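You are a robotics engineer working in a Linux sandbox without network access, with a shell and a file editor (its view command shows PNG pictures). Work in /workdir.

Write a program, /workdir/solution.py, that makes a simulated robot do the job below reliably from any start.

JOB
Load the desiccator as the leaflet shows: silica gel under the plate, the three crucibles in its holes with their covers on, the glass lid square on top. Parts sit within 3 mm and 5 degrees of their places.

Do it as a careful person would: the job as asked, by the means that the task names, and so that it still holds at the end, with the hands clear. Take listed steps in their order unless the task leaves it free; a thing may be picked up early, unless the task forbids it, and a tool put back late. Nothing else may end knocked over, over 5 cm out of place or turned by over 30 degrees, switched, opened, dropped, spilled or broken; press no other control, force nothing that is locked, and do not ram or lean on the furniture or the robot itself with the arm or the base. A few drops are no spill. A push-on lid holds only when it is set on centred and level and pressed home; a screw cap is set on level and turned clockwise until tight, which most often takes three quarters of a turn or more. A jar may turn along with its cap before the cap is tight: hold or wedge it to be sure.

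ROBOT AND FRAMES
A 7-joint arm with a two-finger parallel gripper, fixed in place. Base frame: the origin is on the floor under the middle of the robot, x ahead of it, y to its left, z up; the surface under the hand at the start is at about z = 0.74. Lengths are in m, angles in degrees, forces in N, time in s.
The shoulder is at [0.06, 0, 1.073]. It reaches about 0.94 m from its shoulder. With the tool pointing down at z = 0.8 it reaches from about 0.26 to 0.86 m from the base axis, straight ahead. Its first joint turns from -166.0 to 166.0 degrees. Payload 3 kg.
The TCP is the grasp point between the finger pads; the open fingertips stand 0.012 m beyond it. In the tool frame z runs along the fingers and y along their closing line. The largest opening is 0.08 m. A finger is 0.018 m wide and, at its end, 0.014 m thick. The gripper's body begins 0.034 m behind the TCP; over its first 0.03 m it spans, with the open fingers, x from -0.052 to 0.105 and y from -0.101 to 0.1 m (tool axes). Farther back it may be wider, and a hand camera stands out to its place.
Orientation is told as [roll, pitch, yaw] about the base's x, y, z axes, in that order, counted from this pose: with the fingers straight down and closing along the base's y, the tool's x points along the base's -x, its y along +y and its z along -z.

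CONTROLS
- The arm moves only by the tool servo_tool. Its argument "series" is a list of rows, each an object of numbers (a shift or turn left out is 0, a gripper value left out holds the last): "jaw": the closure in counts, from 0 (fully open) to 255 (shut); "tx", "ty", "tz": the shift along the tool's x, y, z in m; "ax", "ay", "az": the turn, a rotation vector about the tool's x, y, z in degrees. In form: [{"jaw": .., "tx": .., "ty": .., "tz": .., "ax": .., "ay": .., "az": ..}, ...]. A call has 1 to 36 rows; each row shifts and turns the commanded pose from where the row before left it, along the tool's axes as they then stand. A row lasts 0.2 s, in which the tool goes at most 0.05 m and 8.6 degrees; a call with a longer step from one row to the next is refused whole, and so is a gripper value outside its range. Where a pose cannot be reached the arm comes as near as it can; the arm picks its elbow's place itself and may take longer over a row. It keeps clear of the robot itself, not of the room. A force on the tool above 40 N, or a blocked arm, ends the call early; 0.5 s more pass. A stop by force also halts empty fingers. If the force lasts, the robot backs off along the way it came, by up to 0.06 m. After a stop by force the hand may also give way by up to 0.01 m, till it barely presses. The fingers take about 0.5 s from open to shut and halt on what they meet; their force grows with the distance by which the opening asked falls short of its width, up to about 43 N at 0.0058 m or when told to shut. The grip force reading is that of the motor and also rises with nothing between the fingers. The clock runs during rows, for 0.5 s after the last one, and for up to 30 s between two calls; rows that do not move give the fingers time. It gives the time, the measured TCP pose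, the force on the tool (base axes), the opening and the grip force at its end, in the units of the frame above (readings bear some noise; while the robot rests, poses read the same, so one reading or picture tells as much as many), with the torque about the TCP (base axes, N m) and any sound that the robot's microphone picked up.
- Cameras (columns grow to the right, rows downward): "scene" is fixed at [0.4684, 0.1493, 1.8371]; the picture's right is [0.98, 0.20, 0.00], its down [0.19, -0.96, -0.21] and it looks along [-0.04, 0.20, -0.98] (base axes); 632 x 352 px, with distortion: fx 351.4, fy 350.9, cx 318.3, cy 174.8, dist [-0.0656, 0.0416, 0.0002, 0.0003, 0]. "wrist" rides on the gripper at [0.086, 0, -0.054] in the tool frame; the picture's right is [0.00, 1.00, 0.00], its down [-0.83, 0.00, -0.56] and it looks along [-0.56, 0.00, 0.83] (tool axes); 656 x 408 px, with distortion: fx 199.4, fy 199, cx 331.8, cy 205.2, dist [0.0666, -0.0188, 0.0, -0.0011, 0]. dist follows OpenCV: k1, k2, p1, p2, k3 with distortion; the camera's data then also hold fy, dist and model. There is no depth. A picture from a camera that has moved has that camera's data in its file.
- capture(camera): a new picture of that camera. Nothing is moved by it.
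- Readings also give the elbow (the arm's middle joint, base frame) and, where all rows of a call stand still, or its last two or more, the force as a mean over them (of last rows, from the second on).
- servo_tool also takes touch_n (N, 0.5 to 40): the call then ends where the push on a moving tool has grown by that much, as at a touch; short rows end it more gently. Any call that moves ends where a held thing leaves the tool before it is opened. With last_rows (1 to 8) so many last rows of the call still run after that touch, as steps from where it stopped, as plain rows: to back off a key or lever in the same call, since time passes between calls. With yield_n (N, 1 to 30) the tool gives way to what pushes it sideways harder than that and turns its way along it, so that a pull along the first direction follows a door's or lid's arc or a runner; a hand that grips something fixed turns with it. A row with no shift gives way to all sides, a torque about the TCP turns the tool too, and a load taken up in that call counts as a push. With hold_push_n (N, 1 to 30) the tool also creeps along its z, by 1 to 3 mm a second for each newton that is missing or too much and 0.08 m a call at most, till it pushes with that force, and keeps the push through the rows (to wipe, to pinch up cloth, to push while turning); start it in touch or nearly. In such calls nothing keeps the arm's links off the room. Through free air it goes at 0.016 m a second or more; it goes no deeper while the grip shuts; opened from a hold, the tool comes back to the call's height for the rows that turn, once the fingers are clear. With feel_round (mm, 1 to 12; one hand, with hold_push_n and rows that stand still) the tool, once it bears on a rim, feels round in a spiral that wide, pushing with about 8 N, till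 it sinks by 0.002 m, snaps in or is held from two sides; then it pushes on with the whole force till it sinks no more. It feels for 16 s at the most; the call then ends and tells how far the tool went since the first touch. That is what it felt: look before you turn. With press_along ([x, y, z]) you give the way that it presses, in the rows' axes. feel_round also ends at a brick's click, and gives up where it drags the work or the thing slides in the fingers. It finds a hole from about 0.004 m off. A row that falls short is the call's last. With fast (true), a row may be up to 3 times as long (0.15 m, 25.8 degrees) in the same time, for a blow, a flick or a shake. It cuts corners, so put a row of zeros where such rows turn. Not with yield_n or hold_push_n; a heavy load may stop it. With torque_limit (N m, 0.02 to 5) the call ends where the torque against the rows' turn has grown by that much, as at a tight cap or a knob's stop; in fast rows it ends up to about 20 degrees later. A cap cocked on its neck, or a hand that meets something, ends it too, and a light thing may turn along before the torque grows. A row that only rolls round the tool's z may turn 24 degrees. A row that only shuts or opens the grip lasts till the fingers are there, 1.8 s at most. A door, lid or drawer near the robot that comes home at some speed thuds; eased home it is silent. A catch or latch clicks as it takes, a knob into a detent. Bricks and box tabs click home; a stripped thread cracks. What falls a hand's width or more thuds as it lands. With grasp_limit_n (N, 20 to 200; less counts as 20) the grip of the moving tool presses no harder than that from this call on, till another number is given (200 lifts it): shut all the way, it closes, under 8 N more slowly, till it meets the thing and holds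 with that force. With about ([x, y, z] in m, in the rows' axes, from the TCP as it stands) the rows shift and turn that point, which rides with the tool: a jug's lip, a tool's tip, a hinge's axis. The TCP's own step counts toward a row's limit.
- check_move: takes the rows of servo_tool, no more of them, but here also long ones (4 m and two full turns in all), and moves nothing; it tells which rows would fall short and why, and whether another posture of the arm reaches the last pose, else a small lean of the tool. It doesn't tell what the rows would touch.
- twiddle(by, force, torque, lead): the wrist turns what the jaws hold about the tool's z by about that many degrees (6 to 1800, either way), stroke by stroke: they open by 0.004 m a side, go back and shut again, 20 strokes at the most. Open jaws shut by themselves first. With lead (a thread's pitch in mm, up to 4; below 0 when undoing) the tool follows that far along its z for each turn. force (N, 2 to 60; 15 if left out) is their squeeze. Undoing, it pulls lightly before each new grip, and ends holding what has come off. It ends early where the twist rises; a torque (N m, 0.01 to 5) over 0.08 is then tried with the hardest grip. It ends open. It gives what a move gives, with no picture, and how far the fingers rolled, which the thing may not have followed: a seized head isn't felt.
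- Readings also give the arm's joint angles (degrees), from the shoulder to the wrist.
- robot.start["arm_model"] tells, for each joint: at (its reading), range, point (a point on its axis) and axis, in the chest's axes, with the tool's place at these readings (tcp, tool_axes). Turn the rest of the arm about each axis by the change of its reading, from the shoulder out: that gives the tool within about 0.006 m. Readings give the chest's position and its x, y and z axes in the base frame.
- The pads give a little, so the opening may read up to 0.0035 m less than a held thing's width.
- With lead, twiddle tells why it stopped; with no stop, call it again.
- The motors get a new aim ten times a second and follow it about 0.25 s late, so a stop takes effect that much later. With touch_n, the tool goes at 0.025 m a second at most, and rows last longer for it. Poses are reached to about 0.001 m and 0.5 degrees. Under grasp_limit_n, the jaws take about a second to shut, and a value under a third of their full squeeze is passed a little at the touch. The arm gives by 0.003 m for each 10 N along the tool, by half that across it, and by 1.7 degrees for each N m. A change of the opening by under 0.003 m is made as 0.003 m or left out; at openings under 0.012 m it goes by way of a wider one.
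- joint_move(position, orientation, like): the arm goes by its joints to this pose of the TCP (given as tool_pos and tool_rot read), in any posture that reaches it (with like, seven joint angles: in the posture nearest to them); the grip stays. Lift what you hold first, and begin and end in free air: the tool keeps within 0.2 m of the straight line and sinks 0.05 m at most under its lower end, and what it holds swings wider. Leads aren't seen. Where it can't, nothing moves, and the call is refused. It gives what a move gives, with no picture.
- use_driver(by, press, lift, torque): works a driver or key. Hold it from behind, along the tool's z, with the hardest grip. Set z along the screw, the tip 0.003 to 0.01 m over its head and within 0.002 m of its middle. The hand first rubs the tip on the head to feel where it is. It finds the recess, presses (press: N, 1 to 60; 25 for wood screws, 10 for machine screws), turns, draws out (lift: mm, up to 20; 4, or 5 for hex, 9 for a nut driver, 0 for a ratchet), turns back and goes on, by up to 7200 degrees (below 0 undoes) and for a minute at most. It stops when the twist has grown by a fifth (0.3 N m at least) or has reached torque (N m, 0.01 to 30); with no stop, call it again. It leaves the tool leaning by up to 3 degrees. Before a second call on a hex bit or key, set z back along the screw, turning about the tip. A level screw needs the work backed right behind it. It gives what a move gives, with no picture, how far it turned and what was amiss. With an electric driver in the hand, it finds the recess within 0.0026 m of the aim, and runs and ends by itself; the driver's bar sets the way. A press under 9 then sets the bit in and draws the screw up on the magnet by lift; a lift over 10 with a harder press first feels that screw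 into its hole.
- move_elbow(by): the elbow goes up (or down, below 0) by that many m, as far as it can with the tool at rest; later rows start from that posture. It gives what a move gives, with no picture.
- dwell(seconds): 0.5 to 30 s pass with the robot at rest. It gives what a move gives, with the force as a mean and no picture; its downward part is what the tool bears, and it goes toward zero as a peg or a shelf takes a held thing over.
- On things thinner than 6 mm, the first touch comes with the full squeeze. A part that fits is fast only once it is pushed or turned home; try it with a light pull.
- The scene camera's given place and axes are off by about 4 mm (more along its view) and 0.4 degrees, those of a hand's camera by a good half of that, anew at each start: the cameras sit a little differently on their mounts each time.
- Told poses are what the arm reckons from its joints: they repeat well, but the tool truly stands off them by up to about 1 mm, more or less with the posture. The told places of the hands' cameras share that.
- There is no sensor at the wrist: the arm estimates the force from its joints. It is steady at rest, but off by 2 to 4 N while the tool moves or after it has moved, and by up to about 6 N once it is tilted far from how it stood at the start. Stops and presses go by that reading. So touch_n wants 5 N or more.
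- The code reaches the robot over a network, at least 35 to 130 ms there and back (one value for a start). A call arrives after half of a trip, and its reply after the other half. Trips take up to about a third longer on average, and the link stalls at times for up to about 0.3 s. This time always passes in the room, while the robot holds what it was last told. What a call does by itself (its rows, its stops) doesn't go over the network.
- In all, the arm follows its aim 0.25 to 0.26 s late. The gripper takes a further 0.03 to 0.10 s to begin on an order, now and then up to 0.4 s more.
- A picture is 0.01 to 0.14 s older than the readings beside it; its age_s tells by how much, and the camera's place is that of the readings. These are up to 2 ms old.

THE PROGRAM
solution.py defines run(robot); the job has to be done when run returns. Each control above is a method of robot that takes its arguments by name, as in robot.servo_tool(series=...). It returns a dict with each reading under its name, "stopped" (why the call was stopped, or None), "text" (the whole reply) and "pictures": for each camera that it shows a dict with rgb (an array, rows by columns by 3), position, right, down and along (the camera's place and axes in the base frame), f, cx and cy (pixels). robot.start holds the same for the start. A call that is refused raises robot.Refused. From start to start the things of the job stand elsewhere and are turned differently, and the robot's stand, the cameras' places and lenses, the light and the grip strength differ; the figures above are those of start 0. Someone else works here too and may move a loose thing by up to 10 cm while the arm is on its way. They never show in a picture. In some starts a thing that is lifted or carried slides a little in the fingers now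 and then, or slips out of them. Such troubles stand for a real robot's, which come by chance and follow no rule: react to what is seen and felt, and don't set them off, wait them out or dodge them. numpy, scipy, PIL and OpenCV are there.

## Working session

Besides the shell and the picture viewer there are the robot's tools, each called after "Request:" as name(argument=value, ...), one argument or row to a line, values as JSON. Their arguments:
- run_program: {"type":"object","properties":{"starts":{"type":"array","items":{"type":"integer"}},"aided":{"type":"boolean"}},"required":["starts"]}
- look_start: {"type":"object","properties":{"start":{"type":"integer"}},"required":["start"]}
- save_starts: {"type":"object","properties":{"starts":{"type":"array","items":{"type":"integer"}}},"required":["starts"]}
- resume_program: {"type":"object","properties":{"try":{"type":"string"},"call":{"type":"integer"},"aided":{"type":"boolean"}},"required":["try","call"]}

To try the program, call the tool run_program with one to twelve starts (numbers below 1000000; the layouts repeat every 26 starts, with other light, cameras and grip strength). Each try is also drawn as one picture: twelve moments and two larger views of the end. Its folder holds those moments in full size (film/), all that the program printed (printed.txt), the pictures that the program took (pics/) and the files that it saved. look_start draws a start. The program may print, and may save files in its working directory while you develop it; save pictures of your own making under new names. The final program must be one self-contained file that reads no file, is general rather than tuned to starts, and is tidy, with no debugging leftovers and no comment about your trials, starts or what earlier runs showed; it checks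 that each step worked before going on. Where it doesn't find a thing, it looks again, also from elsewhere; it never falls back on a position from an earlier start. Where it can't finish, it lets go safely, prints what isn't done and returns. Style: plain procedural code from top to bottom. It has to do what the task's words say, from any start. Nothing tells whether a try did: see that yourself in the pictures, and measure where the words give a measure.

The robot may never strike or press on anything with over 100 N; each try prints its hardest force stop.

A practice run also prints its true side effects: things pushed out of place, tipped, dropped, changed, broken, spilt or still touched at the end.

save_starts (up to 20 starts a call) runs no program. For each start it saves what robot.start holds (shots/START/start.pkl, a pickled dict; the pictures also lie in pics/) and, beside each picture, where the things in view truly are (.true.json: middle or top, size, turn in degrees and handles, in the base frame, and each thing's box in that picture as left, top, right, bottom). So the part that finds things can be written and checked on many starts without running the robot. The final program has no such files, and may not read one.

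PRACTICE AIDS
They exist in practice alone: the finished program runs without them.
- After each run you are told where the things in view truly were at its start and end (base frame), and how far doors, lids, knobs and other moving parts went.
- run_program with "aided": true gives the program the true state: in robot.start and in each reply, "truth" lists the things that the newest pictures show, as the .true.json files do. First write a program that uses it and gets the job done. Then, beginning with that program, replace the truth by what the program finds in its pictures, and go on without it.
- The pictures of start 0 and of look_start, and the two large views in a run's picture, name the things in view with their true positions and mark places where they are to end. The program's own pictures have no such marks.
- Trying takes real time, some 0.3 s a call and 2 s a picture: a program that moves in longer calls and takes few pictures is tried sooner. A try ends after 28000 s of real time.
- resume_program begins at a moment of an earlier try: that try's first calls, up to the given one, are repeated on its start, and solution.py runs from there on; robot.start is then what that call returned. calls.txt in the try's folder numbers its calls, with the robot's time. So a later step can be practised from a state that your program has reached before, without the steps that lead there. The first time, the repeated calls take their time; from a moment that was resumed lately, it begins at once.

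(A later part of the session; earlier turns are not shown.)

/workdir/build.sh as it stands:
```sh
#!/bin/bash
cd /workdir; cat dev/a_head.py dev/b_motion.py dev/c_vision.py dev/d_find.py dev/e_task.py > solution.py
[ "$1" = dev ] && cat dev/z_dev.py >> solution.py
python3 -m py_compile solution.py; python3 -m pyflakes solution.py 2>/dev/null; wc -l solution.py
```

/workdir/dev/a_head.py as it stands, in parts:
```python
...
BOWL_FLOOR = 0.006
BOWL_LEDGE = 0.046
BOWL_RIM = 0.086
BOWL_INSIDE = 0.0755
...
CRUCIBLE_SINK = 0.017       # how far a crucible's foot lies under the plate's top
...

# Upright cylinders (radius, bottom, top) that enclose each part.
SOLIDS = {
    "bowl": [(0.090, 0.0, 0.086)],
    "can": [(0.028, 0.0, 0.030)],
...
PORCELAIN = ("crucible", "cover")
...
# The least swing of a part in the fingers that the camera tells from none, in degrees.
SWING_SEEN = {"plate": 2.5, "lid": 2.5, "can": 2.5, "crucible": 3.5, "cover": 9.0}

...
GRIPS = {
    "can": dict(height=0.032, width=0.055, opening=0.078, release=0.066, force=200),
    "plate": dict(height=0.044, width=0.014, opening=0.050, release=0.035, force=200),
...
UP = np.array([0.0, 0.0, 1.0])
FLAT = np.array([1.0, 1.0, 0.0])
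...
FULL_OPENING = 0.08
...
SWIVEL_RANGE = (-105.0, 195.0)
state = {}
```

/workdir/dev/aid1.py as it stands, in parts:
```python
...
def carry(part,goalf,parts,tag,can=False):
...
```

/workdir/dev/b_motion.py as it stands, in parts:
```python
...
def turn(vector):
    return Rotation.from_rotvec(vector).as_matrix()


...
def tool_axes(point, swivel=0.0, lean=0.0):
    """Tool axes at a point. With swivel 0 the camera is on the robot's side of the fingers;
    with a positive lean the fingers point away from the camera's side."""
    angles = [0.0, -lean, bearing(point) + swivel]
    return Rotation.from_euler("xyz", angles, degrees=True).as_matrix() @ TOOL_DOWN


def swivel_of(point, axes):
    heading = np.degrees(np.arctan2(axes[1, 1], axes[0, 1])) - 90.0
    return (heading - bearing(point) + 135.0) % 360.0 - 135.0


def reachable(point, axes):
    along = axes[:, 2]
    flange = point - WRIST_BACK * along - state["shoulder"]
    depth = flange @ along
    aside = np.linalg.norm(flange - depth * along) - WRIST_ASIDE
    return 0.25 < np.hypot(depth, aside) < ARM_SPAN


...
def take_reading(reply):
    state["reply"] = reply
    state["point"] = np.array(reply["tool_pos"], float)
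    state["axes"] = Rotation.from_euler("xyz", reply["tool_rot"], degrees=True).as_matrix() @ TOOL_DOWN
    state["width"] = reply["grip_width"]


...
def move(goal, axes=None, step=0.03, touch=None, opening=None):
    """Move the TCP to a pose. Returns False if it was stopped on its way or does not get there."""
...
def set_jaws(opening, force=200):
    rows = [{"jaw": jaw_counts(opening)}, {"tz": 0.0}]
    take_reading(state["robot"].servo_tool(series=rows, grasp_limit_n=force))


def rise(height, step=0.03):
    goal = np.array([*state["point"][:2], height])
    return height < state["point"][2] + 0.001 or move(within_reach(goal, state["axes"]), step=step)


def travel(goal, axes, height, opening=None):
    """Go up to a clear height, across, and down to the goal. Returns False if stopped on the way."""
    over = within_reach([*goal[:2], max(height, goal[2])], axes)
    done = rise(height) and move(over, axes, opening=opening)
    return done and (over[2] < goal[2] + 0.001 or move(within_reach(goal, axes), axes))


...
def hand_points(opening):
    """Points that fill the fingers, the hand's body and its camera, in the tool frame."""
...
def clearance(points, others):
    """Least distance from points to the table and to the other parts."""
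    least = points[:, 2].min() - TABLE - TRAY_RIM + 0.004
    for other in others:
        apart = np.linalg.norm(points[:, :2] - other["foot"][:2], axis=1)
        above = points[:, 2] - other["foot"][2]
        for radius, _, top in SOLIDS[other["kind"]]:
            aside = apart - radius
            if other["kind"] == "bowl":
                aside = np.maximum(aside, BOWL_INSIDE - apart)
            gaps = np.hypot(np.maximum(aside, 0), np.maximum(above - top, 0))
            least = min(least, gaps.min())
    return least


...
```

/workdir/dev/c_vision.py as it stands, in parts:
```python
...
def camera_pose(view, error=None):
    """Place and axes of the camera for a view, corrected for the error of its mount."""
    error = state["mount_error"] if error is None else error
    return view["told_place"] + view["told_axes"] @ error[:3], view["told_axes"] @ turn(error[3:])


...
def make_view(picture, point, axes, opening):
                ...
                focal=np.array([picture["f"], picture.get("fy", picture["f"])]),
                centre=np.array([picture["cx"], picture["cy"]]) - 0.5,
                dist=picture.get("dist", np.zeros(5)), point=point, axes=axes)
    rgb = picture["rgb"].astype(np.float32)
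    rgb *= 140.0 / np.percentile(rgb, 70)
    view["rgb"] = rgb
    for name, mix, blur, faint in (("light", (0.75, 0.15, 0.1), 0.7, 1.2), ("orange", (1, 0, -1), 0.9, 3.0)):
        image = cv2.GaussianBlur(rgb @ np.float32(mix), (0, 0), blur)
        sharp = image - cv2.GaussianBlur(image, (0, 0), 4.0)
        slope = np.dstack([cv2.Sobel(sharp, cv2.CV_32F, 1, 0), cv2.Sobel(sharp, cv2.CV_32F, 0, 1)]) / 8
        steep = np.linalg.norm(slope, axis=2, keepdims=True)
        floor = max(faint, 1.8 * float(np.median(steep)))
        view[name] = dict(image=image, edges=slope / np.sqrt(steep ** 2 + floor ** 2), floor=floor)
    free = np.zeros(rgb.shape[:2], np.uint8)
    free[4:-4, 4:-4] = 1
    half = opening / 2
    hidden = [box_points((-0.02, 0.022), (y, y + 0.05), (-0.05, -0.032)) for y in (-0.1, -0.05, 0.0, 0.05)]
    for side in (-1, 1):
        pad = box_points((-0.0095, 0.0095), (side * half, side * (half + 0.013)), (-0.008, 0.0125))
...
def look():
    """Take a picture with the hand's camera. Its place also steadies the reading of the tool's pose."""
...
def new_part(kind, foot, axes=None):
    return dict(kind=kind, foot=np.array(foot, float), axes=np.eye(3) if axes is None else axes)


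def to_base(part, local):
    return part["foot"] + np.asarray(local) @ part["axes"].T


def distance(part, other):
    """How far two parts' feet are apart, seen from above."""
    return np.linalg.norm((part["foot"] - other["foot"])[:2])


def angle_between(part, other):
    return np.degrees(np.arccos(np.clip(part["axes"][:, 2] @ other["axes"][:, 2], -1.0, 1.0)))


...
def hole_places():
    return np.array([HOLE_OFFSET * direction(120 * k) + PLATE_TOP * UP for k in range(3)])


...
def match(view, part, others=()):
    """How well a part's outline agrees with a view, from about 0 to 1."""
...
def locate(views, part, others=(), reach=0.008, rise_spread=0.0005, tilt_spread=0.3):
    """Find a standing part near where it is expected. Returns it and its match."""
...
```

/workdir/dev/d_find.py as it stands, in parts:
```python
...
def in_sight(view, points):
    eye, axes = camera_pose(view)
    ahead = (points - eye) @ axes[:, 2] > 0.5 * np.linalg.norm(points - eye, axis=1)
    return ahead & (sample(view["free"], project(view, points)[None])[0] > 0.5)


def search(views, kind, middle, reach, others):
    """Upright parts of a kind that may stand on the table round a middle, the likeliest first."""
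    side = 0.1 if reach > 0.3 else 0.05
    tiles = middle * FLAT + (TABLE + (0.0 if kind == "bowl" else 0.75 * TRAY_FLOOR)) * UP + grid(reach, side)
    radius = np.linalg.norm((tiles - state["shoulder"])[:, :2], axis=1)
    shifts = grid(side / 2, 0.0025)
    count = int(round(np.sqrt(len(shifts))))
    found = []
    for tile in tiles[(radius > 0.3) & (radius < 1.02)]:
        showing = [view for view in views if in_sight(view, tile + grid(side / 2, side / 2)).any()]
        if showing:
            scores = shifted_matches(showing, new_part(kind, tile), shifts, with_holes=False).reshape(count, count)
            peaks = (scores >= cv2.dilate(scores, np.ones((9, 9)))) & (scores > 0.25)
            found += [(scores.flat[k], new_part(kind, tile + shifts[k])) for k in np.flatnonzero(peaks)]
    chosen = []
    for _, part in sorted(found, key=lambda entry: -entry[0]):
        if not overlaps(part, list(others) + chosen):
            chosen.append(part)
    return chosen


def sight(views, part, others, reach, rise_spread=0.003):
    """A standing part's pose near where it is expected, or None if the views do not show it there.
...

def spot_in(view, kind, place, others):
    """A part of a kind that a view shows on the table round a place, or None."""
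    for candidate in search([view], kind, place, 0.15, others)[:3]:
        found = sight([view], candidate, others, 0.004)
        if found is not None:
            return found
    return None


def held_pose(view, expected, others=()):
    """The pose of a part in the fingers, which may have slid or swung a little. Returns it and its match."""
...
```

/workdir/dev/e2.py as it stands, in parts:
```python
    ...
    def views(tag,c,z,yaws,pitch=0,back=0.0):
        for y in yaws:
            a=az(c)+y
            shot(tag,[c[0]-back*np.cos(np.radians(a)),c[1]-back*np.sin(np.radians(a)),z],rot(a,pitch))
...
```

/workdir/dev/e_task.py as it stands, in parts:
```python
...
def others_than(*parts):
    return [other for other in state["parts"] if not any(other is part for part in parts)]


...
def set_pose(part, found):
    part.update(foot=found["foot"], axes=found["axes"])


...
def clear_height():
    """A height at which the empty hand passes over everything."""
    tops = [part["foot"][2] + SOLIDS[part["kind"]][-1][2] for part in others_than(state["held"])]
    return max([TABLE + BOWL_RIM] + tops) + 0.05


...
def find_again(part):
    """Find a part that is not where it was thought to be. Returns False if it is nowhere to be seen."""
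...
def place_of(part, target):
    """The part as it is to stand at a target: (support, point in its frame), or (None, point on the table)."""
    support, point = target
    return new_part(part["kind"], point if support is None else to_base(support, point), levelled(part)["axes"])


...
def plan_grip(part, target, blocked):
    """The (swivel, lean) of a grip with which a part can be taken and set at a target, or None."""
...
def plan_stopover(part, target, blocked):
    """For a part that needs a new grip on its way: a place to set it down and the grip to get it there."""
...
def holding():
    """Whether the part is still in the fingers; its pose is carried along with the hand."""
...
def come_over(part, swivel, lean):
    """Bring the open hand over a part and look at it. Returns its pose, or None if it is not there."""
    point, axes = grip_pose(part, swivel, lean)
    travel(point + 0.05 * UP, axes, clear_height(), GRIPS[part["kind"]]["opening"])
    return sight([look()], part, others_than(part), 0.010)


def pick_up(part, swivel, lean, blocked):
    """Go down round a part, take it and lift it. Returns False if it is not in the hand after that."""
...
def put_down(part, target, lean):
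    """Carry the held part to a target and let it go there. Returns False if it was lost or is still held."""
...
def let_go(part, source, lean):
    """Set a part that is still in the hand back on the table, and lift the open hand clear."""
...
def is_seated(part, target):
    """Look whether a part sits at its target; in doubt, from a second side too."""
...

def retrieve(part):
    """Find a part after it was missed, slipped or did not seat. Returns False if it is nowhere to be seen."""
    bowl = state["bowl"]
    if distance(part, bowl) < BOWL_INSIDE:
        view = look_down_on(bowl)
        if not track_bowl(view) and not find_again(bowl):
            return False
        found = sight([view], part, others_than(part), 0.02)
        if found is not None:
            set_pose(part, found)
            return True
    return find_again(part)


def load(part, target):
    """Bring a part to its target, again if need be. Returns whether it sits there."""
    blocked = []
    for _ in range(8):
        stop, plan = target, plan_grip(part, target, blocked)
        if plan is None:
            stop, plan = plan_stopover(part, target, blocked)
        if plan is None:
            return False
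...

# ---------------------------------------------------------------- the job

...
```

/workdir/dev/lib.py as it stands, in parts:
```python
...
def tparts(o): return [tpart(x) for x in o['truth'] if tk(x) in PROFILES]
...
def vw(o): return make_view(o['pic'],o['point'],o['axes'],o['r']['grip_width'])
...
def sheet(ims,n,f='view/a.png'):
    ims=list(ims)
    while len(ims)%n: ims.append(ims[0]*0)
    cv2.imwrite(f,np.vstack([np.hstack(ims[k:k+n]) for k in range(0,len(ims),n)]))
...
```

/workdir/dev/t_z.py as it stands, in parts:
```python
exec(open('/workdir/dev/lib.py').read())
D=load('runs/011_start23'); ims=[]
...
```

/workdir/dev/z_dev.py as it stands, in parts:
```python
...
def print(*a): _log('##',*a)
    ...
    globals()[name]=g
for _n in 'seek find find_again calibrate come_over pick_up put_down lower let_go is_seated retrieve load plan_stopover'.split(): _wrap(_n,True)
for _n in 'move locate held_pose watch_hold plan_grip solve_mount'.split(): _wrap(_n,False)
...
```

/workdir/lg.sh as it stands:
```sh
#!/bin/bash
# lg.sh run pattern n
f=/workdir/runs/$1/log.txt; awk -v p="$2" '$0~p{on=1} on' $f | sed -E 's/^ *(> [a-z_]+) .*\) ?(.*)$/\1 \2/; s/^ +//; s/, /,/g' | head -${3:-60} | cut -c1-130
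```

```bash
cd /workdir; python3 - <<'E'
import re
def sub(f,a,b,n=1):
    s=open(f).read(); assert s.count(a)>=1,(f,a); open(f,'w').write(s.replace(a,b) if n==0 else s.replace(a,b,n))
sub('dev/a_head.py','''# Upright cylinders (radius, bottom, top) that enclose each part.
SOLIDS = {
    "bowl": [(0.090, 0.0, 0.086)],''','''# Upright tubes (outer radius, inner radius, top) that enclose each part.
SOLIDS = {
    "bowl": [(0.090, 0.0545, BOWL_LEDGE), (0.090, BOWL_INSIDE, BOWL_RIM)],''')
sub('dev/a_head.py','"can": dict(height=0.032, width=0.055, opening=0.078, release=0.066, force=200)','"can": dict(height=0.034, width=0.055, opening=0.078, release=0.066, force=20)')
sub('dev/a_head.py','"can": 2.5, "crucible": 3.5','"can": 1.5, "crucible": 3.5')
sub('dev/b_motion.py','''        for radius, _, top in SOLIDS[other["kind"]]:
            aside = apart - radius
            if other["kind"] == "bowl":
                aside = np.maximum(aside, BOWL_INSIDE - apart)
''','''        for outer, inner, top in SOLIDS[other["kind"]]:
            aside = np.maximum(apart - outer, inner - apart)
''')
sub('dev/e_task.py','''def retrieve(part):''','''def slide_can(can, target):
    """Slide the can towards its place on the bowl's floor, where the fingers cannot get round it: the
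    open hand is rolled so that one fingertip presses on the can's top. Returns False if there is no room."""
    offset = (place_of(can, target)["foot"] - can["foot"]) * FLAT
    way = offset / np.linalg.norm(offset)
    stroke = way * min(np.linalg.norm(offset) + 0.0003, 0.015)
    top = to_base(can, SOLIDS["can"][0][2] * UP)
    hand = hand_points(FULL_OPENING)
    choices = []
    for side in (-1, 1):
        swivel = swivel_of(top, np.column_stack([way, side * way, UP]))
        for roll in (12.0, 15.0, 18.0, 21.0) if SWIVEL_RANGE[0] <= swivel <= SWIVEL_RANGE[1] else ():
            axes = turn(np.cross(UP, way) * np.radians(roll)) @ tool_axes(top, swivel)
            for behind in np.arange(0.004, 0.0161, 0.002):
                point = top - behind * way - axes @ [0.0, side * (FULL_OPENING / 2 + 0.014), 0.012]
                gap = min(clearance(point + shift + hand @ axes.T, others_than(can)) for shift in (0 * way, stroke))
                if gap > 0.002 and reachable(point + 0.06 * UP, axes):
                    choices.append((min(gap, 0.006) - 2e-6 * abs(swivel) + 0.01 * behind, point, axes))
    if not choices:
        return False
    _, point, axes = max(choices, key=lambda choice: choice[0])
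    travel(point + 0.06 * UP, axes, clear_height() + 0.02, FULL_OPENING)
    found, score = locate([look()], state["bowl"], others_than(state["bowl"]), 0.006, 0.0002, 0.1)
    if score > 0.25 and distance(found, state["bowl"]) < 0.003:
        move(point + 0.008 * UP, axes, step=0.005, touch=8.0)
        if state["point"][2] < point[2] + 0.010:
            move(point - 0.006 * UP, axes, step=0.002, touch=8.0)
        if state["point"][2] < point[2] + 0.003:
            move(state["point"] + stroke, step=0.003)
            can["foot"] = can["foot"] + stroke
    rise(clear_height() + 0.02, step=0.015)
    return True


def retrieve(part):''')
sub('dev/e_task.py','found = sight([view], part, others_than(part), 0.02)','''if part["kind"] == "can":
            set_pose(part, place_of(part, (bowl, BOWL_FLOOR * UP)))
        found = sight([view], part, others_than(part), 0.03)''')
s=open('dev/e_task.py').read()
a=s.index('def load(part, target):'); b=s.index('# ---------------------------------------------------------------- the job')
s=s[:a]+'''def carry(part, target, blocked):
    """One go at taking a part to its target, or part of the way. Returns False if there is no way to."""
    stop, plan = target, plan_grip(part, target, blocked)
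    if plan is None:
        stop, plan = plan_stopover(part, target, blocked)
    if plan is None:
        return False
    found = come_over(part, *plan)
    if found is None:
        return True
    as_planned = distance(found, part) < 0.006 and angle_between(found, part) < 3.0
    set_pose(part, found)
    source = (None, part["foot"].copy())
    if as_planned and not (pick_up(part, *plan, blocked) and put_down(part, stop, plan[1])):
        still_held = holding()
        let_go(part, source, plan[1])
        return not still_held or find_again(state["bowl"])
    return True


def load(part, target):
    """Bring a part to its target, again if need be. Returns whether it sits there."""
    blocked = []
    for _ in range(10):
        if part["kind"] == "can" and distance(part, state["bowl"]) < BOWL_INSIDE:
            going = slide_can(part, target)
        else:
            going = carry(part, target, blocked)
        if not going:
            return False
        if distance(part, place_of(part, target)) < 0.004 and is_seated(part, target):
            return True
        if not retrieve(part):
            return False
        if distance(part, place_of(part, target)) < 0.0018 and is_seated(part, target):
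            return True
    return False


'''+s[b:]
open('dev/e_task.py','w').write(s)
sub('dev/z_dev.py','retrieve load plan_stopover','retrieve load plan_stopover slide_can')
E
./build.sh dev
```

```text
1246 solution.py
```

Request:
run_program(
  starts=[0,23],
  aided=true,
)

```text
start 0: the program ran to its end; ended at 198 s after 101 calls; force stops 0; side effects: none; picture: runs/016_start0/film.png
truly, at the start (base frame, m): desiccator bowl middle [0.516, 0.454, 0.783], turned -26.0 degrees; silica gel can middle [0.808, 0.092, 0.755], turned -9.0 degrees; porcelain plate middle [0.262, 0.552, 0.77], turned -21.0 degrees; crucible middle [0.655, 0.345, 0.764], turned -45.0 degrees; crucible cover middle [0.55, 0.224, 0.753], turned -169.0 degrees; crucible middle [0.706, 0.294, 0.764], turned -45.0 degrees; crucible cover middle [0.646, 0.235, 0.755], turned -45.0 degrees; crucible middle [0.757, 0.243, 0.764], turned -45.0 degrees; crucible cover middle [0.699, 0.182, 0.755], turned -45.0 degrees; desiccator lid middle [0.389, 0.699, 0.783], turned -41.0 degrees; desiccator tray middle [0.331, 0.632, 0.745], turned -41.0 degrees
truly, at the end (base frame, m): desiccator bowl middle [0.516, 0.454, 0.783], turned -26.0 degrees; silica gel can middle [0.808, 0.092, 0.755], turned -9.0 degrees; porcelain plate middle [0.262, 0.552, 0.77], turned -21.0 degrees; crucible middle [0.655, 0.345, 0.764], turned -45.0 degrees; crucible cover middle [0.55, 0.224, 0.753], turned -169.0 degrees; crucible middle [0.706, 0.294, 0.764], turned -45.0 degrees; crucible cover middle [0.646, 0.235, 0.755], turned -45.0 degrees; crucible middle [0.757, 0.243, 0.764], turned -45.0 degrees; crucible cover middle [0.699, 0.182, 0.755], turned -45.0 degrees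; desiccator lid middle [0.389, 0.699, 0.783], turned -41.0 degrees; desiccator tray middle [0.331, 0.632, 0.745], turned -41.0 degrees
cpu 33 pics 45 picks 0 ['Not done: a cover was not found, nor are the steps after that.']

start 23: the program ran to its end; ended at 379 s after 263 calls; force stops 0; side effects: none; picture: runs/016_start23/film.png
truly, at the start (base frame, m): desiccator bowl middle [0.528, 0.324, 0.783], turned -50.0 degrees; silica gel can middle [0.938, -0.006, 0.755], turned 117.0 degrees; porcelain plate middle [0.299, 0.409, 0.77], turned -20.0 degrees; crucible middle [0.725, 0.204, 0.764], turned -45.0 degrees; crucible cover middle [0.605, 0.085, 0.751], turned -164.0 degrees; crucible middle [0.776, 0.153, 0.764], turned -45.0 degrees; crucible cover middle [0.717, 0.093, 0.755], turned -45.0 degrees; crucible middle [0.827, 0.102, 0.764], turned -45.0 degrees; crucible cover middle [0.769, 0.041, 0.755], turned -45.0 degrees; desiccator lid middle [0.424, 0.558, 0.783], turned -40.0 degrees; desiccator tray middle [0.367, 0.491, 0.745], turned -40.0 degrees
truly, at the end (base frame, m): desiccator bowl middle [0.528, 0.324, 0.783], turned -50.0 degrees; silica gel can middle [0.529, 0.324, 0.761], turned -117.0 degrees; porcelain plate middle [0.528, 0.325, 0.812], turned -45.0 degrees; crucible middle [0.725, 0.204, 0.764], turned -45.0 degrees; crucible cover middle [0.605, 0.085, 0.751], turned -164.0 degrees; crucible middle [0.538, 0.288, 0.795], turned 49.0 degrees; crucible cover middle [0.717, 0.093, 0.755], turned -45.0 degrees; crucible middle [0.555, 0.353, 0.794], turned -11.0 degrees; crucible cover middle [0.769, 0.041, 0.755], turned -45.0 degrees; desiccator lid middle [0.424, 0.558, 0.783], turned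 -40.0 degrees; desiccator tray middle [0.367, 0.491, 0.745], turned -40.0 degrees
cpu 45 pics 99 picks 15 ['Not done: a crucible is not in its hole, nor are the steps after that.']
```

```bash
cd /workdir; ./lg.sh 016_start0 "find cover" 60; echo; ./lg.sh 016_start23 "load <crucible" 110
```

```text
> find cover [7]
> seek cover [0.5525,0.225,0.743] [7] 0
pic 16 call 42
locate (<cover [702.4,182.5,744.1] 0 err[3,0,0] t0> 0.8269)
locate (<cover [701.4,182.4,744.9] 1 err[3,0,1] t0> 0.8294)
< seek <cover [702.4,182.5,744.1] 0 err[3,0,0] t0> t=74
< find <cover [702.4,182.5,744.1] 0 err[3,0,0] t0> t=74
> find cover [8]
> seek cover [0.5525,0.225,0.743] [8] 0
pic 17 call 44
locate (<cover [549.6,224.0,748.5] 0 err[0,0,6] t7> 0.6355)
locate (<cover [551.7,225.4,744.9] 8 err[1,0,3] t7> 0.7505)
< seek <cover [551.7,225.4,744.9] 8 err[1,0,3] t7> t=76
< find <cover [551.7,225.4,744.9] 8 err[1,0,3] t7> t=76
> find cover [9]
> seek cover [-0.2375,0.6825,0.743] [9] 0
pic 18 call 46
locate (<cover [-384.2,696.8,746.5] 0 err[-934,473,5] t7> 0.3344)
locate (<cover [-387.8,700.2,744.6] 9 err[-937,475,2] t7> 0.3585)
locate (<cover [-65.4,642.1,742.1] 0 err[-615,418,0] t7> 0.288)
locate (<cover [-68.8,639.9,741.9] 14 err[-617,417,0] t7> 0.1955)
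< seek None t=84
> seek cover [-0.265,0.585,0.743] [9] 0
pic 19 call 48
locate (<cover [-423.0,626.6,745.3] 0 err[-973,403,3] t7> 0.3193)
locate (<cover [-427.8,626.4,746.1] 13 err[-975,403,4] t7> 0.4605)
locate (<cover [-404.4,578.1,742.7] 0 err[-954,354,1] t7> 0.2592)
locate (<cover [-399.1,575.3,743.6] 12 err[-951,353,1] t7> 0.2077)
< seek None t=86
> seek cover [-0.3475,0.7575,0.743] [9] 0
pic 20 call 50
locate (<cover [-482.2,688.9,742.2] 0 err[-1032,465,0] t7> 0.3279)
locate (<cover [-485.1,685.6,741.5] 10 err[-1034,463,-1] t7> 0.4092)
locate (<cover [-521.1,783.5,742.8] 0 err[-1071,560,1] t7> 0.3154)
locate (<cover [-524.4,786.7,743.4] 9 err[-1073,562,1] t7> 0.4022)
locate (<cover [-447.4,718.4,749.1] 0 err[-997,494,7] t7> 0.3626)
locate (<cover [-447.9,718.8,748.6] 1 err[-998,495,7] t7> 0.3659)
< seek None t=89
pic 21 call 52
pic 22 call 54
pic 23 call 56
> seek cover [-0.4675,0.715,0.743] [9] 50
move [-0.3912,0.6116,0.93] at [-0.3898,0.6152,0.9296] None [-1.2,0.7,-0.4] 0.0801
pic 24 call 58
locate (<cover [-583.0,757.8,744.3] 0 err[-1133,534,2] t7> 0.5249)
locate (<cover [-587.1,760.8,743.7] 12 err[-1137,535,1] t7> 0.4665)
locate (<cover [-505.7,707.9,747.1] 0 err[-1056,484,5] t7> 0.338)
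locate (<cover [-510.4,712.2,741.3] 11 err[-1060,486,-1] t7> 0.3203)
locate (<cover [-549.4,792.4,743.3] 0 err[-1099,568,1] t7> 0.3859)
locate (<cover [-547.3,790.6,743.6] 4 err[-1098,567,2] t7> 0.4493)
< seek None t=107
> seek cover [0.755,0.2825,0.743] [9] 50
pic 25 call 61
locate (<cover [756.8,291.4,742.2] 0 err[58,109,-2] t0> 0.2912)
locate (<cover [755.8,291.5,742.2] 4 err[58,110,-2] t0> 0.3178)
locate (<cover [833.4,209.2,744.4] 0 err[134,27,0] t0> 0.221)
locate (<cover [833.7,208.7,744.2] 8 err[135,25,0] t0> 0.2624)
locate (<cover [674.4,400.2,742.0] 0 err[28,165,-2] t0> 0.228)
locate (<cover [671.0,396.5,744.2] 3 err[25,162,0] t0> 0.2992)
< seek None t=117

> load 
plan_grip (0 0)
> come_over <crucible [828.1,102.2,744.3] 0 err[1,0,0] t0> 0 0
pic 42 call 121
locate (<crucible [827.7,102.4,744.6] 0 err[1,0,1] t0> 0.924)
locate (<crucible [827.7,102.5,744.6] 0 err[1,0,1] t0> 0.9234)
< come_over <crucible [827.7,102.4,744.6] 0 err[1,0,1] t0> t=192
> pick_up 
pic 43 call 123
locate (<crucible [827.3,102.2,744.5] 0 err[0,0,1] t0> 0.8321)
< pick_up True t=197
> put_down 0
pic 44 call 128
held_pose (<crucible [553.0,354.3,854.2] 3 err[0,0,0] t3> 0.8809)
watch_hold <crucible [555.5,353.5,854.9] 0 err[2,0,1] t3> [0.0002,0.0002,0.0417] 0.0381 21.1
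locate (<bowl [528.9,324.5,740.2] 0 err[1,1,0] t0> 0.9322)
locate (<plate [528.9,325.5,785.5] 0 err[2,0,-1] t0> 0.9375)
> lower 7.5 0
pic 45 call 130
locate (<bowl [528.9,324.5,740.1] 0 err[1,1,0] t0> 0.854)
held_pose (<crucible [555.7,355.2,792.6] 3 err[1,0,0] t3> 0.7374)
watch_hold <crucible [556.7,353.3,794.2] 0 err[2,-1,1] t3> [0.0002,0.0002,0.0417] 0.0381 21.0
move [0.5565,0.3532,0.8122] at [0.5572,0.3529,0.8169] stopped in row 9: the force on the tool changed by as much a [1.1,-0.6,0.5] 
< lower True t=208
< put_down True t=209
> is_seated 
pic 46 call 134
locate (<bowl [528.9,324.7,740.2] 0 err[1,1,0] t0> 0.8928)
locate (<crucible [557.1,353.3,773.7] 0 err[2,0,0] t3> 0.9033)
locate (<crucible [555.0,354.0,774.2] 3 err[1,1,0] t3> 0.9339)
## crucible seated,0.8 mm off
< is_seated True t=211
< load True t=211
> load 
plan_grip (0 0)
> come_over <crucible [777.3,153.0,744.4] 0 err[1,0,0] t0> 0 0
pic 47 call 137
locate (<crucible [777.0,152.9,744.5] 0 err[1,0,1] t0> 0.9338)
locate (<crucible [777.0,153.0,744.5] 0 err[1,0,1] t0> 0.9334)
< come_over <crucible [777.0,152.9,744.5] 0 err[1,0,1] t0> t=215
> pick_up 
pic 48 call 139
locate (<crucible [776.3,153.1,744.4] 0 err[0,0,0] t0> 0.83)
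< pick_up True t=222
> put_down 0
pic 49 call 144
held_pose (<crucible [536.3,286.7,852.5] 5 err[1,0,0] t5> 0.74)
watch_hold <crucible [536.3,286.7,852.5] 5 err[1,0,0] t5> [0.0007,0.0036,0.0432] 0.0381 20.5
locate (<bowl [529.6,323.7,740.1] 0 err[2,0,0] t0> 0.9262)
locate (<plate [529.3,325.7,785.6] 0 err[1,1,0] t0> 0.816)
> lower 75 0
pic 50 call 146
locate (<bowl [529.4,324.1,740.1] 0 err[1,0,0] t0> 0.7607)
held_pose (<crucible [539.9,287.3,794.2] 1 err[1,0,0] t0> 0.815)
watch_hold <crucible [540.0,288.1,793.9] 0 err[1,0,0] t0> [0.0007,0.0036,0.0432] 0.0381 20.7
move [0.5393,0.2885,0.814] at [0.5393,0.2879,0.8196] stopped in row 8: the force on the tool changed by as much a [-1.0,-0.2,0.2] 
< lower True t=233
< put_down True t=234
> is_seated 
pic 51 call 150
locate (<bowl [529.3,324.5,740.1] 0 err[1,0,0] t0> 0.932)
locate (<crucible [539.6,285.1,774.1] 0 err[2,-3,-1] t8> 0.7735)
locate (<crucible [538.3,291.8,774.6] 9 err[1,1,-1] t8> 0.973)
pic 52 call 152
locate (<bowl [528.8,324.6,740.1] 0 err[1,1,0] t0> 0.9422)
locate (<crucible [539.5,285.6,773.3] 0 err[2,-2,-2] t8> 0.7602)
locate (<crucible [539.0,291.6,774.9] 8 err[1,1,0] t8> 0.9506)
< is_seated False t=239
> retrieve <crucible [539.0,291.6,774.9] 8 err[1,1,0] t8>
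pic 53 call 154
locate (<bowl [529.1,324.6,740.2] 0 err[1,1,0] t0> 0.9115)
locate (<crucible [540.2,285.5,772.6] 0 err[2,-3,-2] t8> 0.7355)
locate (<crucible [538.2,291.0,776.2] 8 err[1,0,1] t8> 0.956)
< retrieve True t=241
plan_grip (75 0)
> come_over <crucible [538.2,291.0,776.2] 8 err[1,0,1] t8> 75 0
pic 54 call 157
locate (<crucible [539.8,284.2,775.0] 0 err[2,-4,0] t8> 0.686)
locate (<crucible [539.8,289.1,776.5] 7 err[2,-1,1] t8> 0.9427)
< come_over <crucible [539.8,289.1,776.5] 7 err[2,-1,1] t8> t=245
> pick_up 
pic 55 call 159
locate (<crucible [540.5,286.0,776.6] 7 err[2,-5,1] t8> 0.3157)
< pick_up False t=248
> let_go 0
< let_go None t=251
> is_seated 
pic 56 call 162
locate (<bowl [529.5,324.2,740.1] 0 err[1,0,0] t0> 0.9386)
locate (<crucible [539.8,284.8,774.3] 0 err[2,-3,-1] t8> 0.766)
locate (<crucible [539.1,290.5,775.0] 7 err[1,0,0] t8> 0.9666)
pic 57 call 164
locate (<bowl [528.8,324.6,740.1] 0 err[1,1,0] t0> 0.9471)
locate (<crucible [539.6,285.7,773.1] 0 err[2,-2,-2] t8> 0.7546)
locate (<crucible [539.2,291.5,774.6] 8 err[1,1,-1] t8> 0.935)
< is_seated False t=254
> retrieve <crucible [539.2,291.5,774.6] 8 err[1,1,-1] t8>
pic 58 call 166
locate (<bowl [528.8,324.7,740.1] 0 err[1,1,0] t0> 0.8964)
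locate (<crucible [539.9,285.6,772.4] 0 err[2,-2,-3] t8> 0.7431)
locate (<crucible [537.9,291.0,775.9] 8 err[0,0,1] t8> 0.9612)
< retrieve True t=256
plan_grip (75 0)
> come_over <crucible [537.9,291.0,775.9] 8 err[0,0,1] t8> 75 0
pic 59 call 169
locate (<crucible [539.7,284.4,774.8] 0 err[2,-4,0] t8> 0.7131)
locate (<crucible [539.6,288.9,776.4] 7 err[2,-2,1] t8> 0.9528)
< come_over <crucible [539.6,288.9,776.4] 7 err[2,-2,1] t8> t=260
> pick_up 
pic 60 call 171
```

```bash
cd /workdir; cat > dev/v2.py <<'E'
import sys; exec(open('/workdir/dev/lib.py').read())
run=sys.argv[1]; idx=list(map(int,sys.argv[2].split(','))); s=int(sys.argv[3]) if len(sys.argv)>3 else 1; n=int(sys.argv[4]) if len(sys.argv)>4 else 2
box=list(map(int,sys.argv[5].split(','))) if len(sys.argv)>5 else None
D=load('/workdir/runs/'+run); ims=[]
for k in idx:
    im=D[k]['pic']['rgb'][...,::-1]
    if box: im=im[box[1]:box[3],box[0]:box[2]]
    im=cv2.resize(im,None,fx=s,fy=s,interpolation=cv2.INTER_CUBIC).copy(); cv2.putText(im,str(k),(5,20),0,0.7,(0,0,255),2); ims.append(im)
sheet(ims,n)
E
python3 dev/v2.py 016_start0 0,1,2,16 1 2; ./lg.sh 016_start0 "find crucible" 24; ./lg.sh 016_start0 "find cover" 1; grep -n "cover" runs/016_start0/log.txt | head -12
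```

```text
> find crucible [4]
> seek crucible [0.7075,0.295,0.743] [4] 0
pic 13 call 36
locate (<crucible [706.3,294.0,746.3] 0 err[0,0,2] t0> 0.8592)
locate (<crucible [707.0,294.4,745.9] 1 err[1,0,2] t0> 0.8534)
< seek <crucible [706.3,294.0,746.3] 0 err[0,0,2] t0> t=66
< find <crucible [706.3,294.0,746.3] 0 err[0,0,2] t0> t=66
> find crucible [5]
> seek crucible [0.76,0.2425,0.743] [5] 0
pic 14 call 38
locate (<crucible [655.2,343.9,747.2] 0 err[0,-1,3] t0> 0.9219)
locate (<crucible [655.3,344.2,747.1] 0 err[0,-1,3] t0> 0.9212)
< seek <crucible [655.2,343.9,747.2] 0 err[0,-1,3] t0> t=69
< find <crucible [655.2,343.9,747.2] 0 err[0,-1,3] t0> t=69
> find crucible [6]
> seek crucible [0.76,0.2425,0.743] [6] 0
pic 15 call 40
locate (<crucible [647.9,231.0,741.7] 0 err[-58,-63,-2] t0> 0.8468)
< seek <crucible [647.9,231.0,741.7] 0 err[-58,-63,-2] t0> t=71
< find <crucible [647.9,231.0,741.7] 0 err[-58,-63,-2] t0> t=71
> find cover [7]
> seek cover [0.5525,0.225,0.743] [7] 0
pic 16 call 42
locate (<cover [702.4,182.5,744.1] 0 err[3,0,0] t0> 0.8269)
> find cover [7]
75:> find cover [7]
76: > seek cover [0.5525, 0.225, 0.743] [7] 0
78:  locate (<cover [702.4, 182.5, 744.1] 0 err[3, 0, 0] t0> 0.8269)
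79:  locate (<cover [701.4, 182.4, 744.9] 1 err[3, 0, 1] t0> 0.8294)
80: < seek <cover [702.4, 182.5, 744.1] 0 err[3, 0, 0] t0> t=74
81:< find <cover [702.4, 182.5, 744.1] 0 err[3, 0, 0] t0> t=74
82:> find cover [8]
83: > seek cover [0.5525, 0.225, 0.743] [8] 0
85:  locate (<cover [549.6, 224.0, 748.5] 0 err[0, 0, 6] t7> 0.6355)
86:  locate (<cover [551.7, 225.4, 744.9] 8 err[1, 0, 3] t7> 0.7505)
87: < seek <cover [551.7, 225.4, 744.9] 8 err[1, 0, 3] t7> t=76
88:< find <cover [551.7, 225.4, 744.9] 8 err[1, 0, 3] t7> t=76
```

View /workdir/view/a.png

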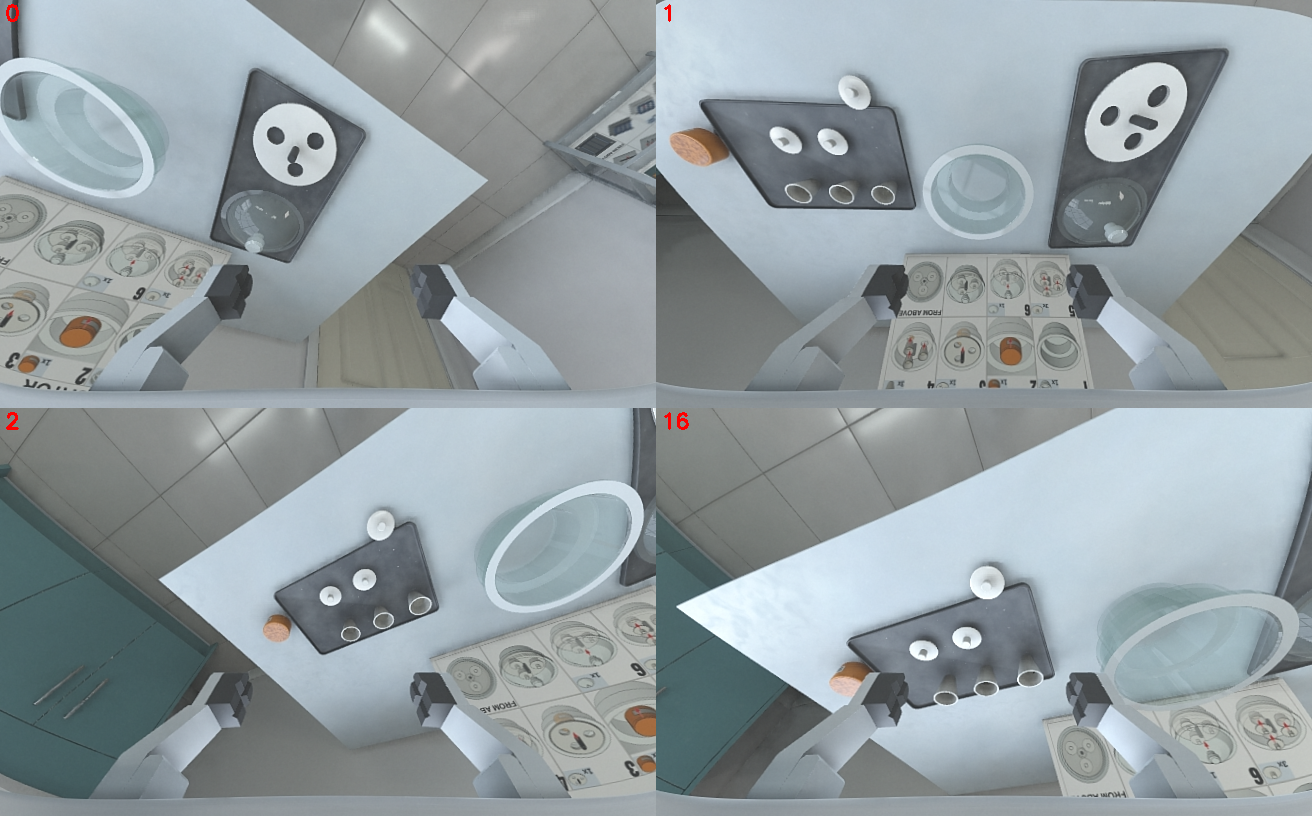

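```bash
cd /workdir; python3 dev/v2.py 016_start23 49,50,51,52,54,55 2 3 220,90,440,330; python3 - <<'E'
exec(open('/workdir/dev/lib.py').read())
D=load('/workdir/runs/016_start23')
for k in range(42,99):
    o=D[k]; print(k,np.round(o['point']*1000,1),[ (np.round(np.array(x['centre'])*1000).astype(int).tolist(),x['tilt']) for x in o['truth'] if x['name']=='crucible' and np.linalg.norm(np.array(x['centre'][:2])-o['point'][:2])<0.02])
print(D[50]['truth'][0])
E
```

```text
42 [828.4 102.8 836.3] [([827, 102, 764], 0)]
43 [827.7 102.3 786.3] [([827, 102, 764], 0)]
44 [555.6 353.7 896.6] [([554, 354, 874], 3)]
45 [556.6 353.3 835.9] [([555, 354, 813], 3)]
46 [557.1 353.2 887.5] [([555, 353, 794], 3)]
47 [776.9 152.9 836.8] [([776, 153, 764], 0)]
48 [776.5 153.1 786.1] [([776, 153, 764], 0)]
49 [539.4 288.3 895.7] [([537, 287, 872], 5)]
50 [539.6 288.6 837.2] [([539, 288, 814], 0)]
51 [538.9 288.3 887.3] [([538, 288, 795], 8)]
52 [537.9 291.8 887.4] [([538, 288, 795], 8)]
53 [529.2 324.4 887.4] []
54 [539.6 285.  867. ] [([538, 288, 795], 8)]
55 [540.3 283.8 818.4] [([538, 288, 795], 8)]
56 [540.  283.8 887.7] [([538, 288, 795], 8)]
57 [538.4 290.3 887.5] [([538, 288, 795], 8)]
58 [528.7 325.  887.5] []
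59 [538.9 284.4 867.5] [([538, 288, 795], 8)]
60 [539.8 283.7 818. ] [([538, 288, 795], 8)]
61 [539.2 284.5 887. ] [([538, 288, 795], 8)]
62 [538.9 289.9 887.4] [([538, 288, 795], 8)]
63 [528.5 324.7 887.4] []
64 [539.1 285.7 868. ] [([538, 288, 795], 8)]
65 [540.1 284.3 817.7] [([538, 288, 795], 8)]
66 [539.8 284.  887.8] [([538, 288, 795], 8)]
67 [538.1 290.5 887.5] [([538, 288, 795], 8)]
68 [528.9 325.1 887.6] []
69 [539.4 285.3 868.4] [([538, 288, 795], 8)]
70 [539.  284.1 818.3] [([538, 288, 795], 8)]
71 [539.1 284.1 887.4] [([538, 288, 795], 8)]
72 [538.1 290.5 887.8] [([538, 288, 795], 8)]
73 [529.3 325.3 887.7] []
74 [539.1 285.6 868.3] [([538, 288, 795], 8)]
75 [540.  283.3 817.3] [([538, 288, 795], 8)]
76 [539.6 284.  887.5] [([538, 288, 795], 8)]
77 [538.8 290.6 887.9] [([538, 288, 795], 8)]
78 [529.1 324.8 887.7] []
79 [538.6 285.7 867.7] [([538, 288, 795], 8)]
80 [539.8 283.8 817.9] [([538, 288, 795], 8)]
81 [539.9 283.5 888.3] [([538, 288, 795], 8)]
82 [538.2 290.4 887.2] [([538, 288, 795], 8)]
83 [529.2 324.7 887.6] []
84 [539.1 286.4 869. ] [([538, 288, 795], 8)]
85 [539.4 284.2 817.7] [([538, 288, 795], 8)]
86 [539.3 284.3 887. ] [([538, 288, 795], 8)]
87 [538.  290.9 887.6] [([538, 288, 795], 8)]
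88 [529.4 324.2 887.7] []
89 [539.5 285.6 867.3] [([538, 288, 795], 8)]
90 [539.5 284.  817.5] [([538, 288, 795], 8)]
91 [539.5 283.8 887.8] [([538, 288, 795], 8)]
92 [538.4 290.6 887.6] [([538, 288, 795], 8)]
93 [528.9 324.7 887.4] []
94 [539.9 286.  868.1] [([538, 288, 795], 8)]
95 [539.7 283.6 818. ] [([538, 288, 795], 8)]
96 [540.2 283.6 887.3] [([538, 288, 795], 8)]
97 [538.2 290.7 887.4] [([538, 288, 795], 8)]
98 [528.6 325.1 888. ] []
{'name': 'desiccator bowl', 'centre': [0.528, 0.324, 0.783], 'size': [0.18, 0.18, 0.086], 'yaw': -50.0, 'tilt': 0, 'foot_top_z': [0.74, 0.826]}
```

View /workdir/view/a.png

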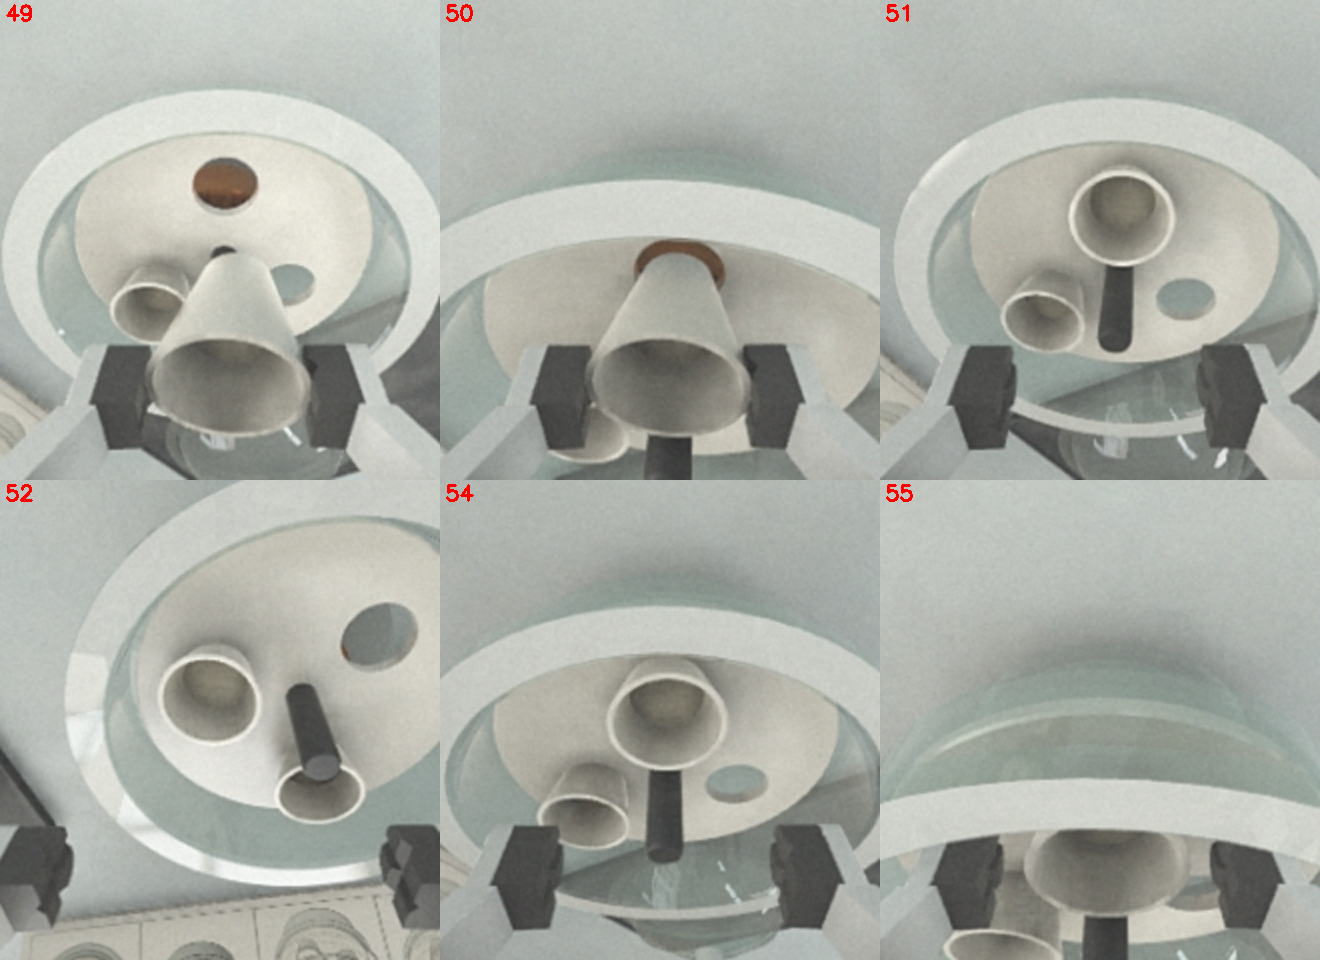

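```bash
cd /workdir; python3 - <<'E'
def sub(f,a,b,n=1):
    s=open(f).read(); assert s.count(a)>=1,(f,a); open(f,'w').write(s.replace(a,b) if n==0 else s.replace(a,b,n))
sub('dev/c_vision.py','''        sharp = image - cv2.GaussianBlur(image, (0, 0), 4.0)
        slope = np.dstack([cv2.Sobel(sharp, cv2.CV_32F, 1, 0), cv2.Sobel(sharp, cv2.CV_32F, 0, 1)]) / 8
        steep''','''        slope = np.dstack([cv2.Sobel(image, cv2.CV_32F, 1, 0), cv2.Sobel(image, cv2.CV_32F, 0, 1)]) / 8
        sharp = slope - cv2.GaussianBlur(slope, (0, 0), 4.0)
        slope *= np.clip((sharp * slope).sum(2) / ((slope ** 2).sum(2) + 1e-9), 0.0, 1.0)[..., None]
        steep''')
E
cat > dev/t_conf.py <<'E'
exec(open('/workdir/dev/lib.py').read())
import collections
res=collections.defaultdict(list)
for run in sys.argv[1:]:
    D=load('runs/'+run)
    for o in D[10:24]:
        if not 0.9<o['point'][2]<0.96: continue
        state['mount_error']=o['cal']; v=vw(o); T=tparts(o); eye=camera_pose(v)[0]
        for p in T:
            if p['kind'] not in PORCELAIN or distance(p,dict(foot=o['point']))>0.2 or not in_sight(v,p['foot'][None]+UP*.02).all(): continue
            f,s=locate([v],p,(),0.004,0.003,0.1)
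            k='cover' if p['kind']=='crucible' else 'crucible'
            h0,h1=(0.04,0.008) if k=='cover' else (0.008,0.04)
            c=p['foot']+UP*h0; c=c+(eye-c)*(h1-h0)/(eye-c)[2]
            g,s2=locate([v],new_part(k,c-UP*h1),(),0.014,0.003,0.1)
            res[p['kind']].append((s,s2))
for k,r in res.items():
    r=np.array(r); print(k,len(r),'own',np.round(np.percentile(r[:,0],[0,5,25,50]),2),'other',np.round(np.percentile(r[:,1],[50,75,95,100]),2),'margin',np.round(np.sort(r[:,0]-r[:,1])[:5],2))
E
python3 dev/t_conf.py 016_start0 016_start23 011_start19; grep -n "" runs/016_start23/calls.txt | sed -n 116,122p
```

```text
crucible 54 own [0.4  0.53 0.71 0.81] other [0.6  0.65 0.68 0.69] margin [-0.02  0.01  0.02  0.05  0.06]
cover 50 own [0.63 0.68 0.75 0.81] other [0.35 0.44 0.52 0.7 ] margin [0.13 0.13 0.14 0.26 0.3 ]
116:116 185.3 s servo_tool
117:117 186.9 s servo_tool
118:118 186.9 s capture
119:119 190.7 s servo_tool
120:120 191.8 s servo_tool
121:121 191.9 s capture
122:122 194.8 s servo_tool
```

```bash
cd /workdir; python3 - <<'E'
def sub(f,a,b,n=1):
    s=open(f).read(); assert s.count(a)>=1,(f,a); open(f,'w').write(s.replace(a,b) if n==0 else s.replace(a,b,n))
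sub('dev/d_find.py','''    side = 0.1 if reach > 0.3 else 0.05
''','''    side, dislike = (0.1, 0.0) if reach > 0.3 else (0.05, 1.0)
''')
sub('dev/d_find.py','key=lambda entry: -entry[0]):\n        if not overlaps','key=lambda entry: dislike * np.linalg.norm(entry[1]["foot"] - middle) - entry[0]):\n        if not overlaps')
sub('dev/d_find.py','''def spot_in(view, kind, place, others):''','''def mistaken(view, part):
    """Whether what looks like a crucible is more like a cover, or the other way round."""
    if part["kind"] not in PORCELAIN:
        return False
    rival = PORCELAIN[part["kind"] == PORCELAIN[0]]
    brim = to_base(part, SOLIDS[part["kind"]][0][2] * UP)
    ray = camera_pose(view)[0] - brim
    foot = brim + ray / ray[2] * (SOLIDS[rival][0][2] - SOLIDS[part["kind"]][0][2]) - SOLIDS[rival][0][2] * UP
    return locate([view], new_part(rival, foot), (), 0.012, 0.003, 0.1)[1] > match(view, part)


def spot_in(view, kind, place, others):''')
sub('dev/d_find.py','''        if found is not None:
            return found
    return None


def held_pose''','''        if found is not None and not mistaken(view, found):
            return found
    return None


def held_pose''')
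E
cat > dev/x_seat.py <<'E'
import pickle
def restore(robot,run,pic):
    o=pickle.load(open('/workdir/runs/%s/views.pkl'%run,'rb'))[pic]
    state.update(robot=robot, shoulder=np.array([0.06, 0.0, 1.073]), mount_error=o['cal'], mounts=[], parts=o['parts'], held=None)
    for p in state['parts']: state[p['kind']]=p
    take_reading(robot.start)
def run(robot):
    restore(robot,'016_start23',42)
    def tr(p):
        x=min([x for x in robot.capture(camera='wrist')['truth'] if x['name']=='crucible'],key=lambda x:np.linalg.norm(np.array(x['centre'])-p)); return np.array(x['centre']),x['tilt']
    rng=np.random.default_rng(1); plate=state['plate']
    hole=min((to_base(plate,h) for h in hole_places()),key=lambda h:np.linalg.norm(h[:2]-[.538,.288]))-UP*CRUCIBLE_SINK
    home=np.array([.776,.153,.744]); c=home+UP*.02
    for name,h,touch,extra in VAR:
        out=[]
        for k in range(6):
            p=c*FLAT+UP*(.744+h)+np.array([.0005,0,0])+rng.normal(0,.0004,3)*FLAT; A=tool_axes(p)
            travel(p+UP*.02,A,.89,0.054); move(p,A,.01); set_jaws(0,25); rise(p[2]+.03,.015)
            q=hole+UP*h+rng.normal(0,.0005,3)*FLAT; B=tool_axes(q,75)
            travel(q+UP*.02,B,.895); _,t0=tr(q)
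            move(q-UP*.003,B,.003,touch=touch); z=state['point'][2]-q[2]
            if extra: move(state['point']-UP*extra,step=.002)
            f=state['reply']['force'][2]; z2=state['point'][2]-q[2]
            set_jaws(.047); rise(q[2]+.03); c1,t1=tr(q)
            out.append('%d>%d(%.1f,%.1f,%.0fN)'%(t0,t1,z*1000,z2*1000,f))
            move(c1*FLAT+UP*q[2],B,.01); set_jaws(0,25); rise(q[2]+.03,.015); p=home+UP*h
            travel(p+UP*.005,A,.895); move(p-UP*.002,A,.003,touch=6); set_jaws(.054); rise(p[2]+.03); c,t=tr(p)
            if t>10: print('fell',c,t,out); return
        print(name,' '.join(out))
VAR=[('A',.042,6,0),('B',.042,6,.003),('C',.038,6,.003)]
E
cat dev/a_head.py dev/b_motion.py dev/c_vision.py dev/d_find.py dev/e_task.py dev/x_seat.py > solution.py
```

```text
(no output)
```

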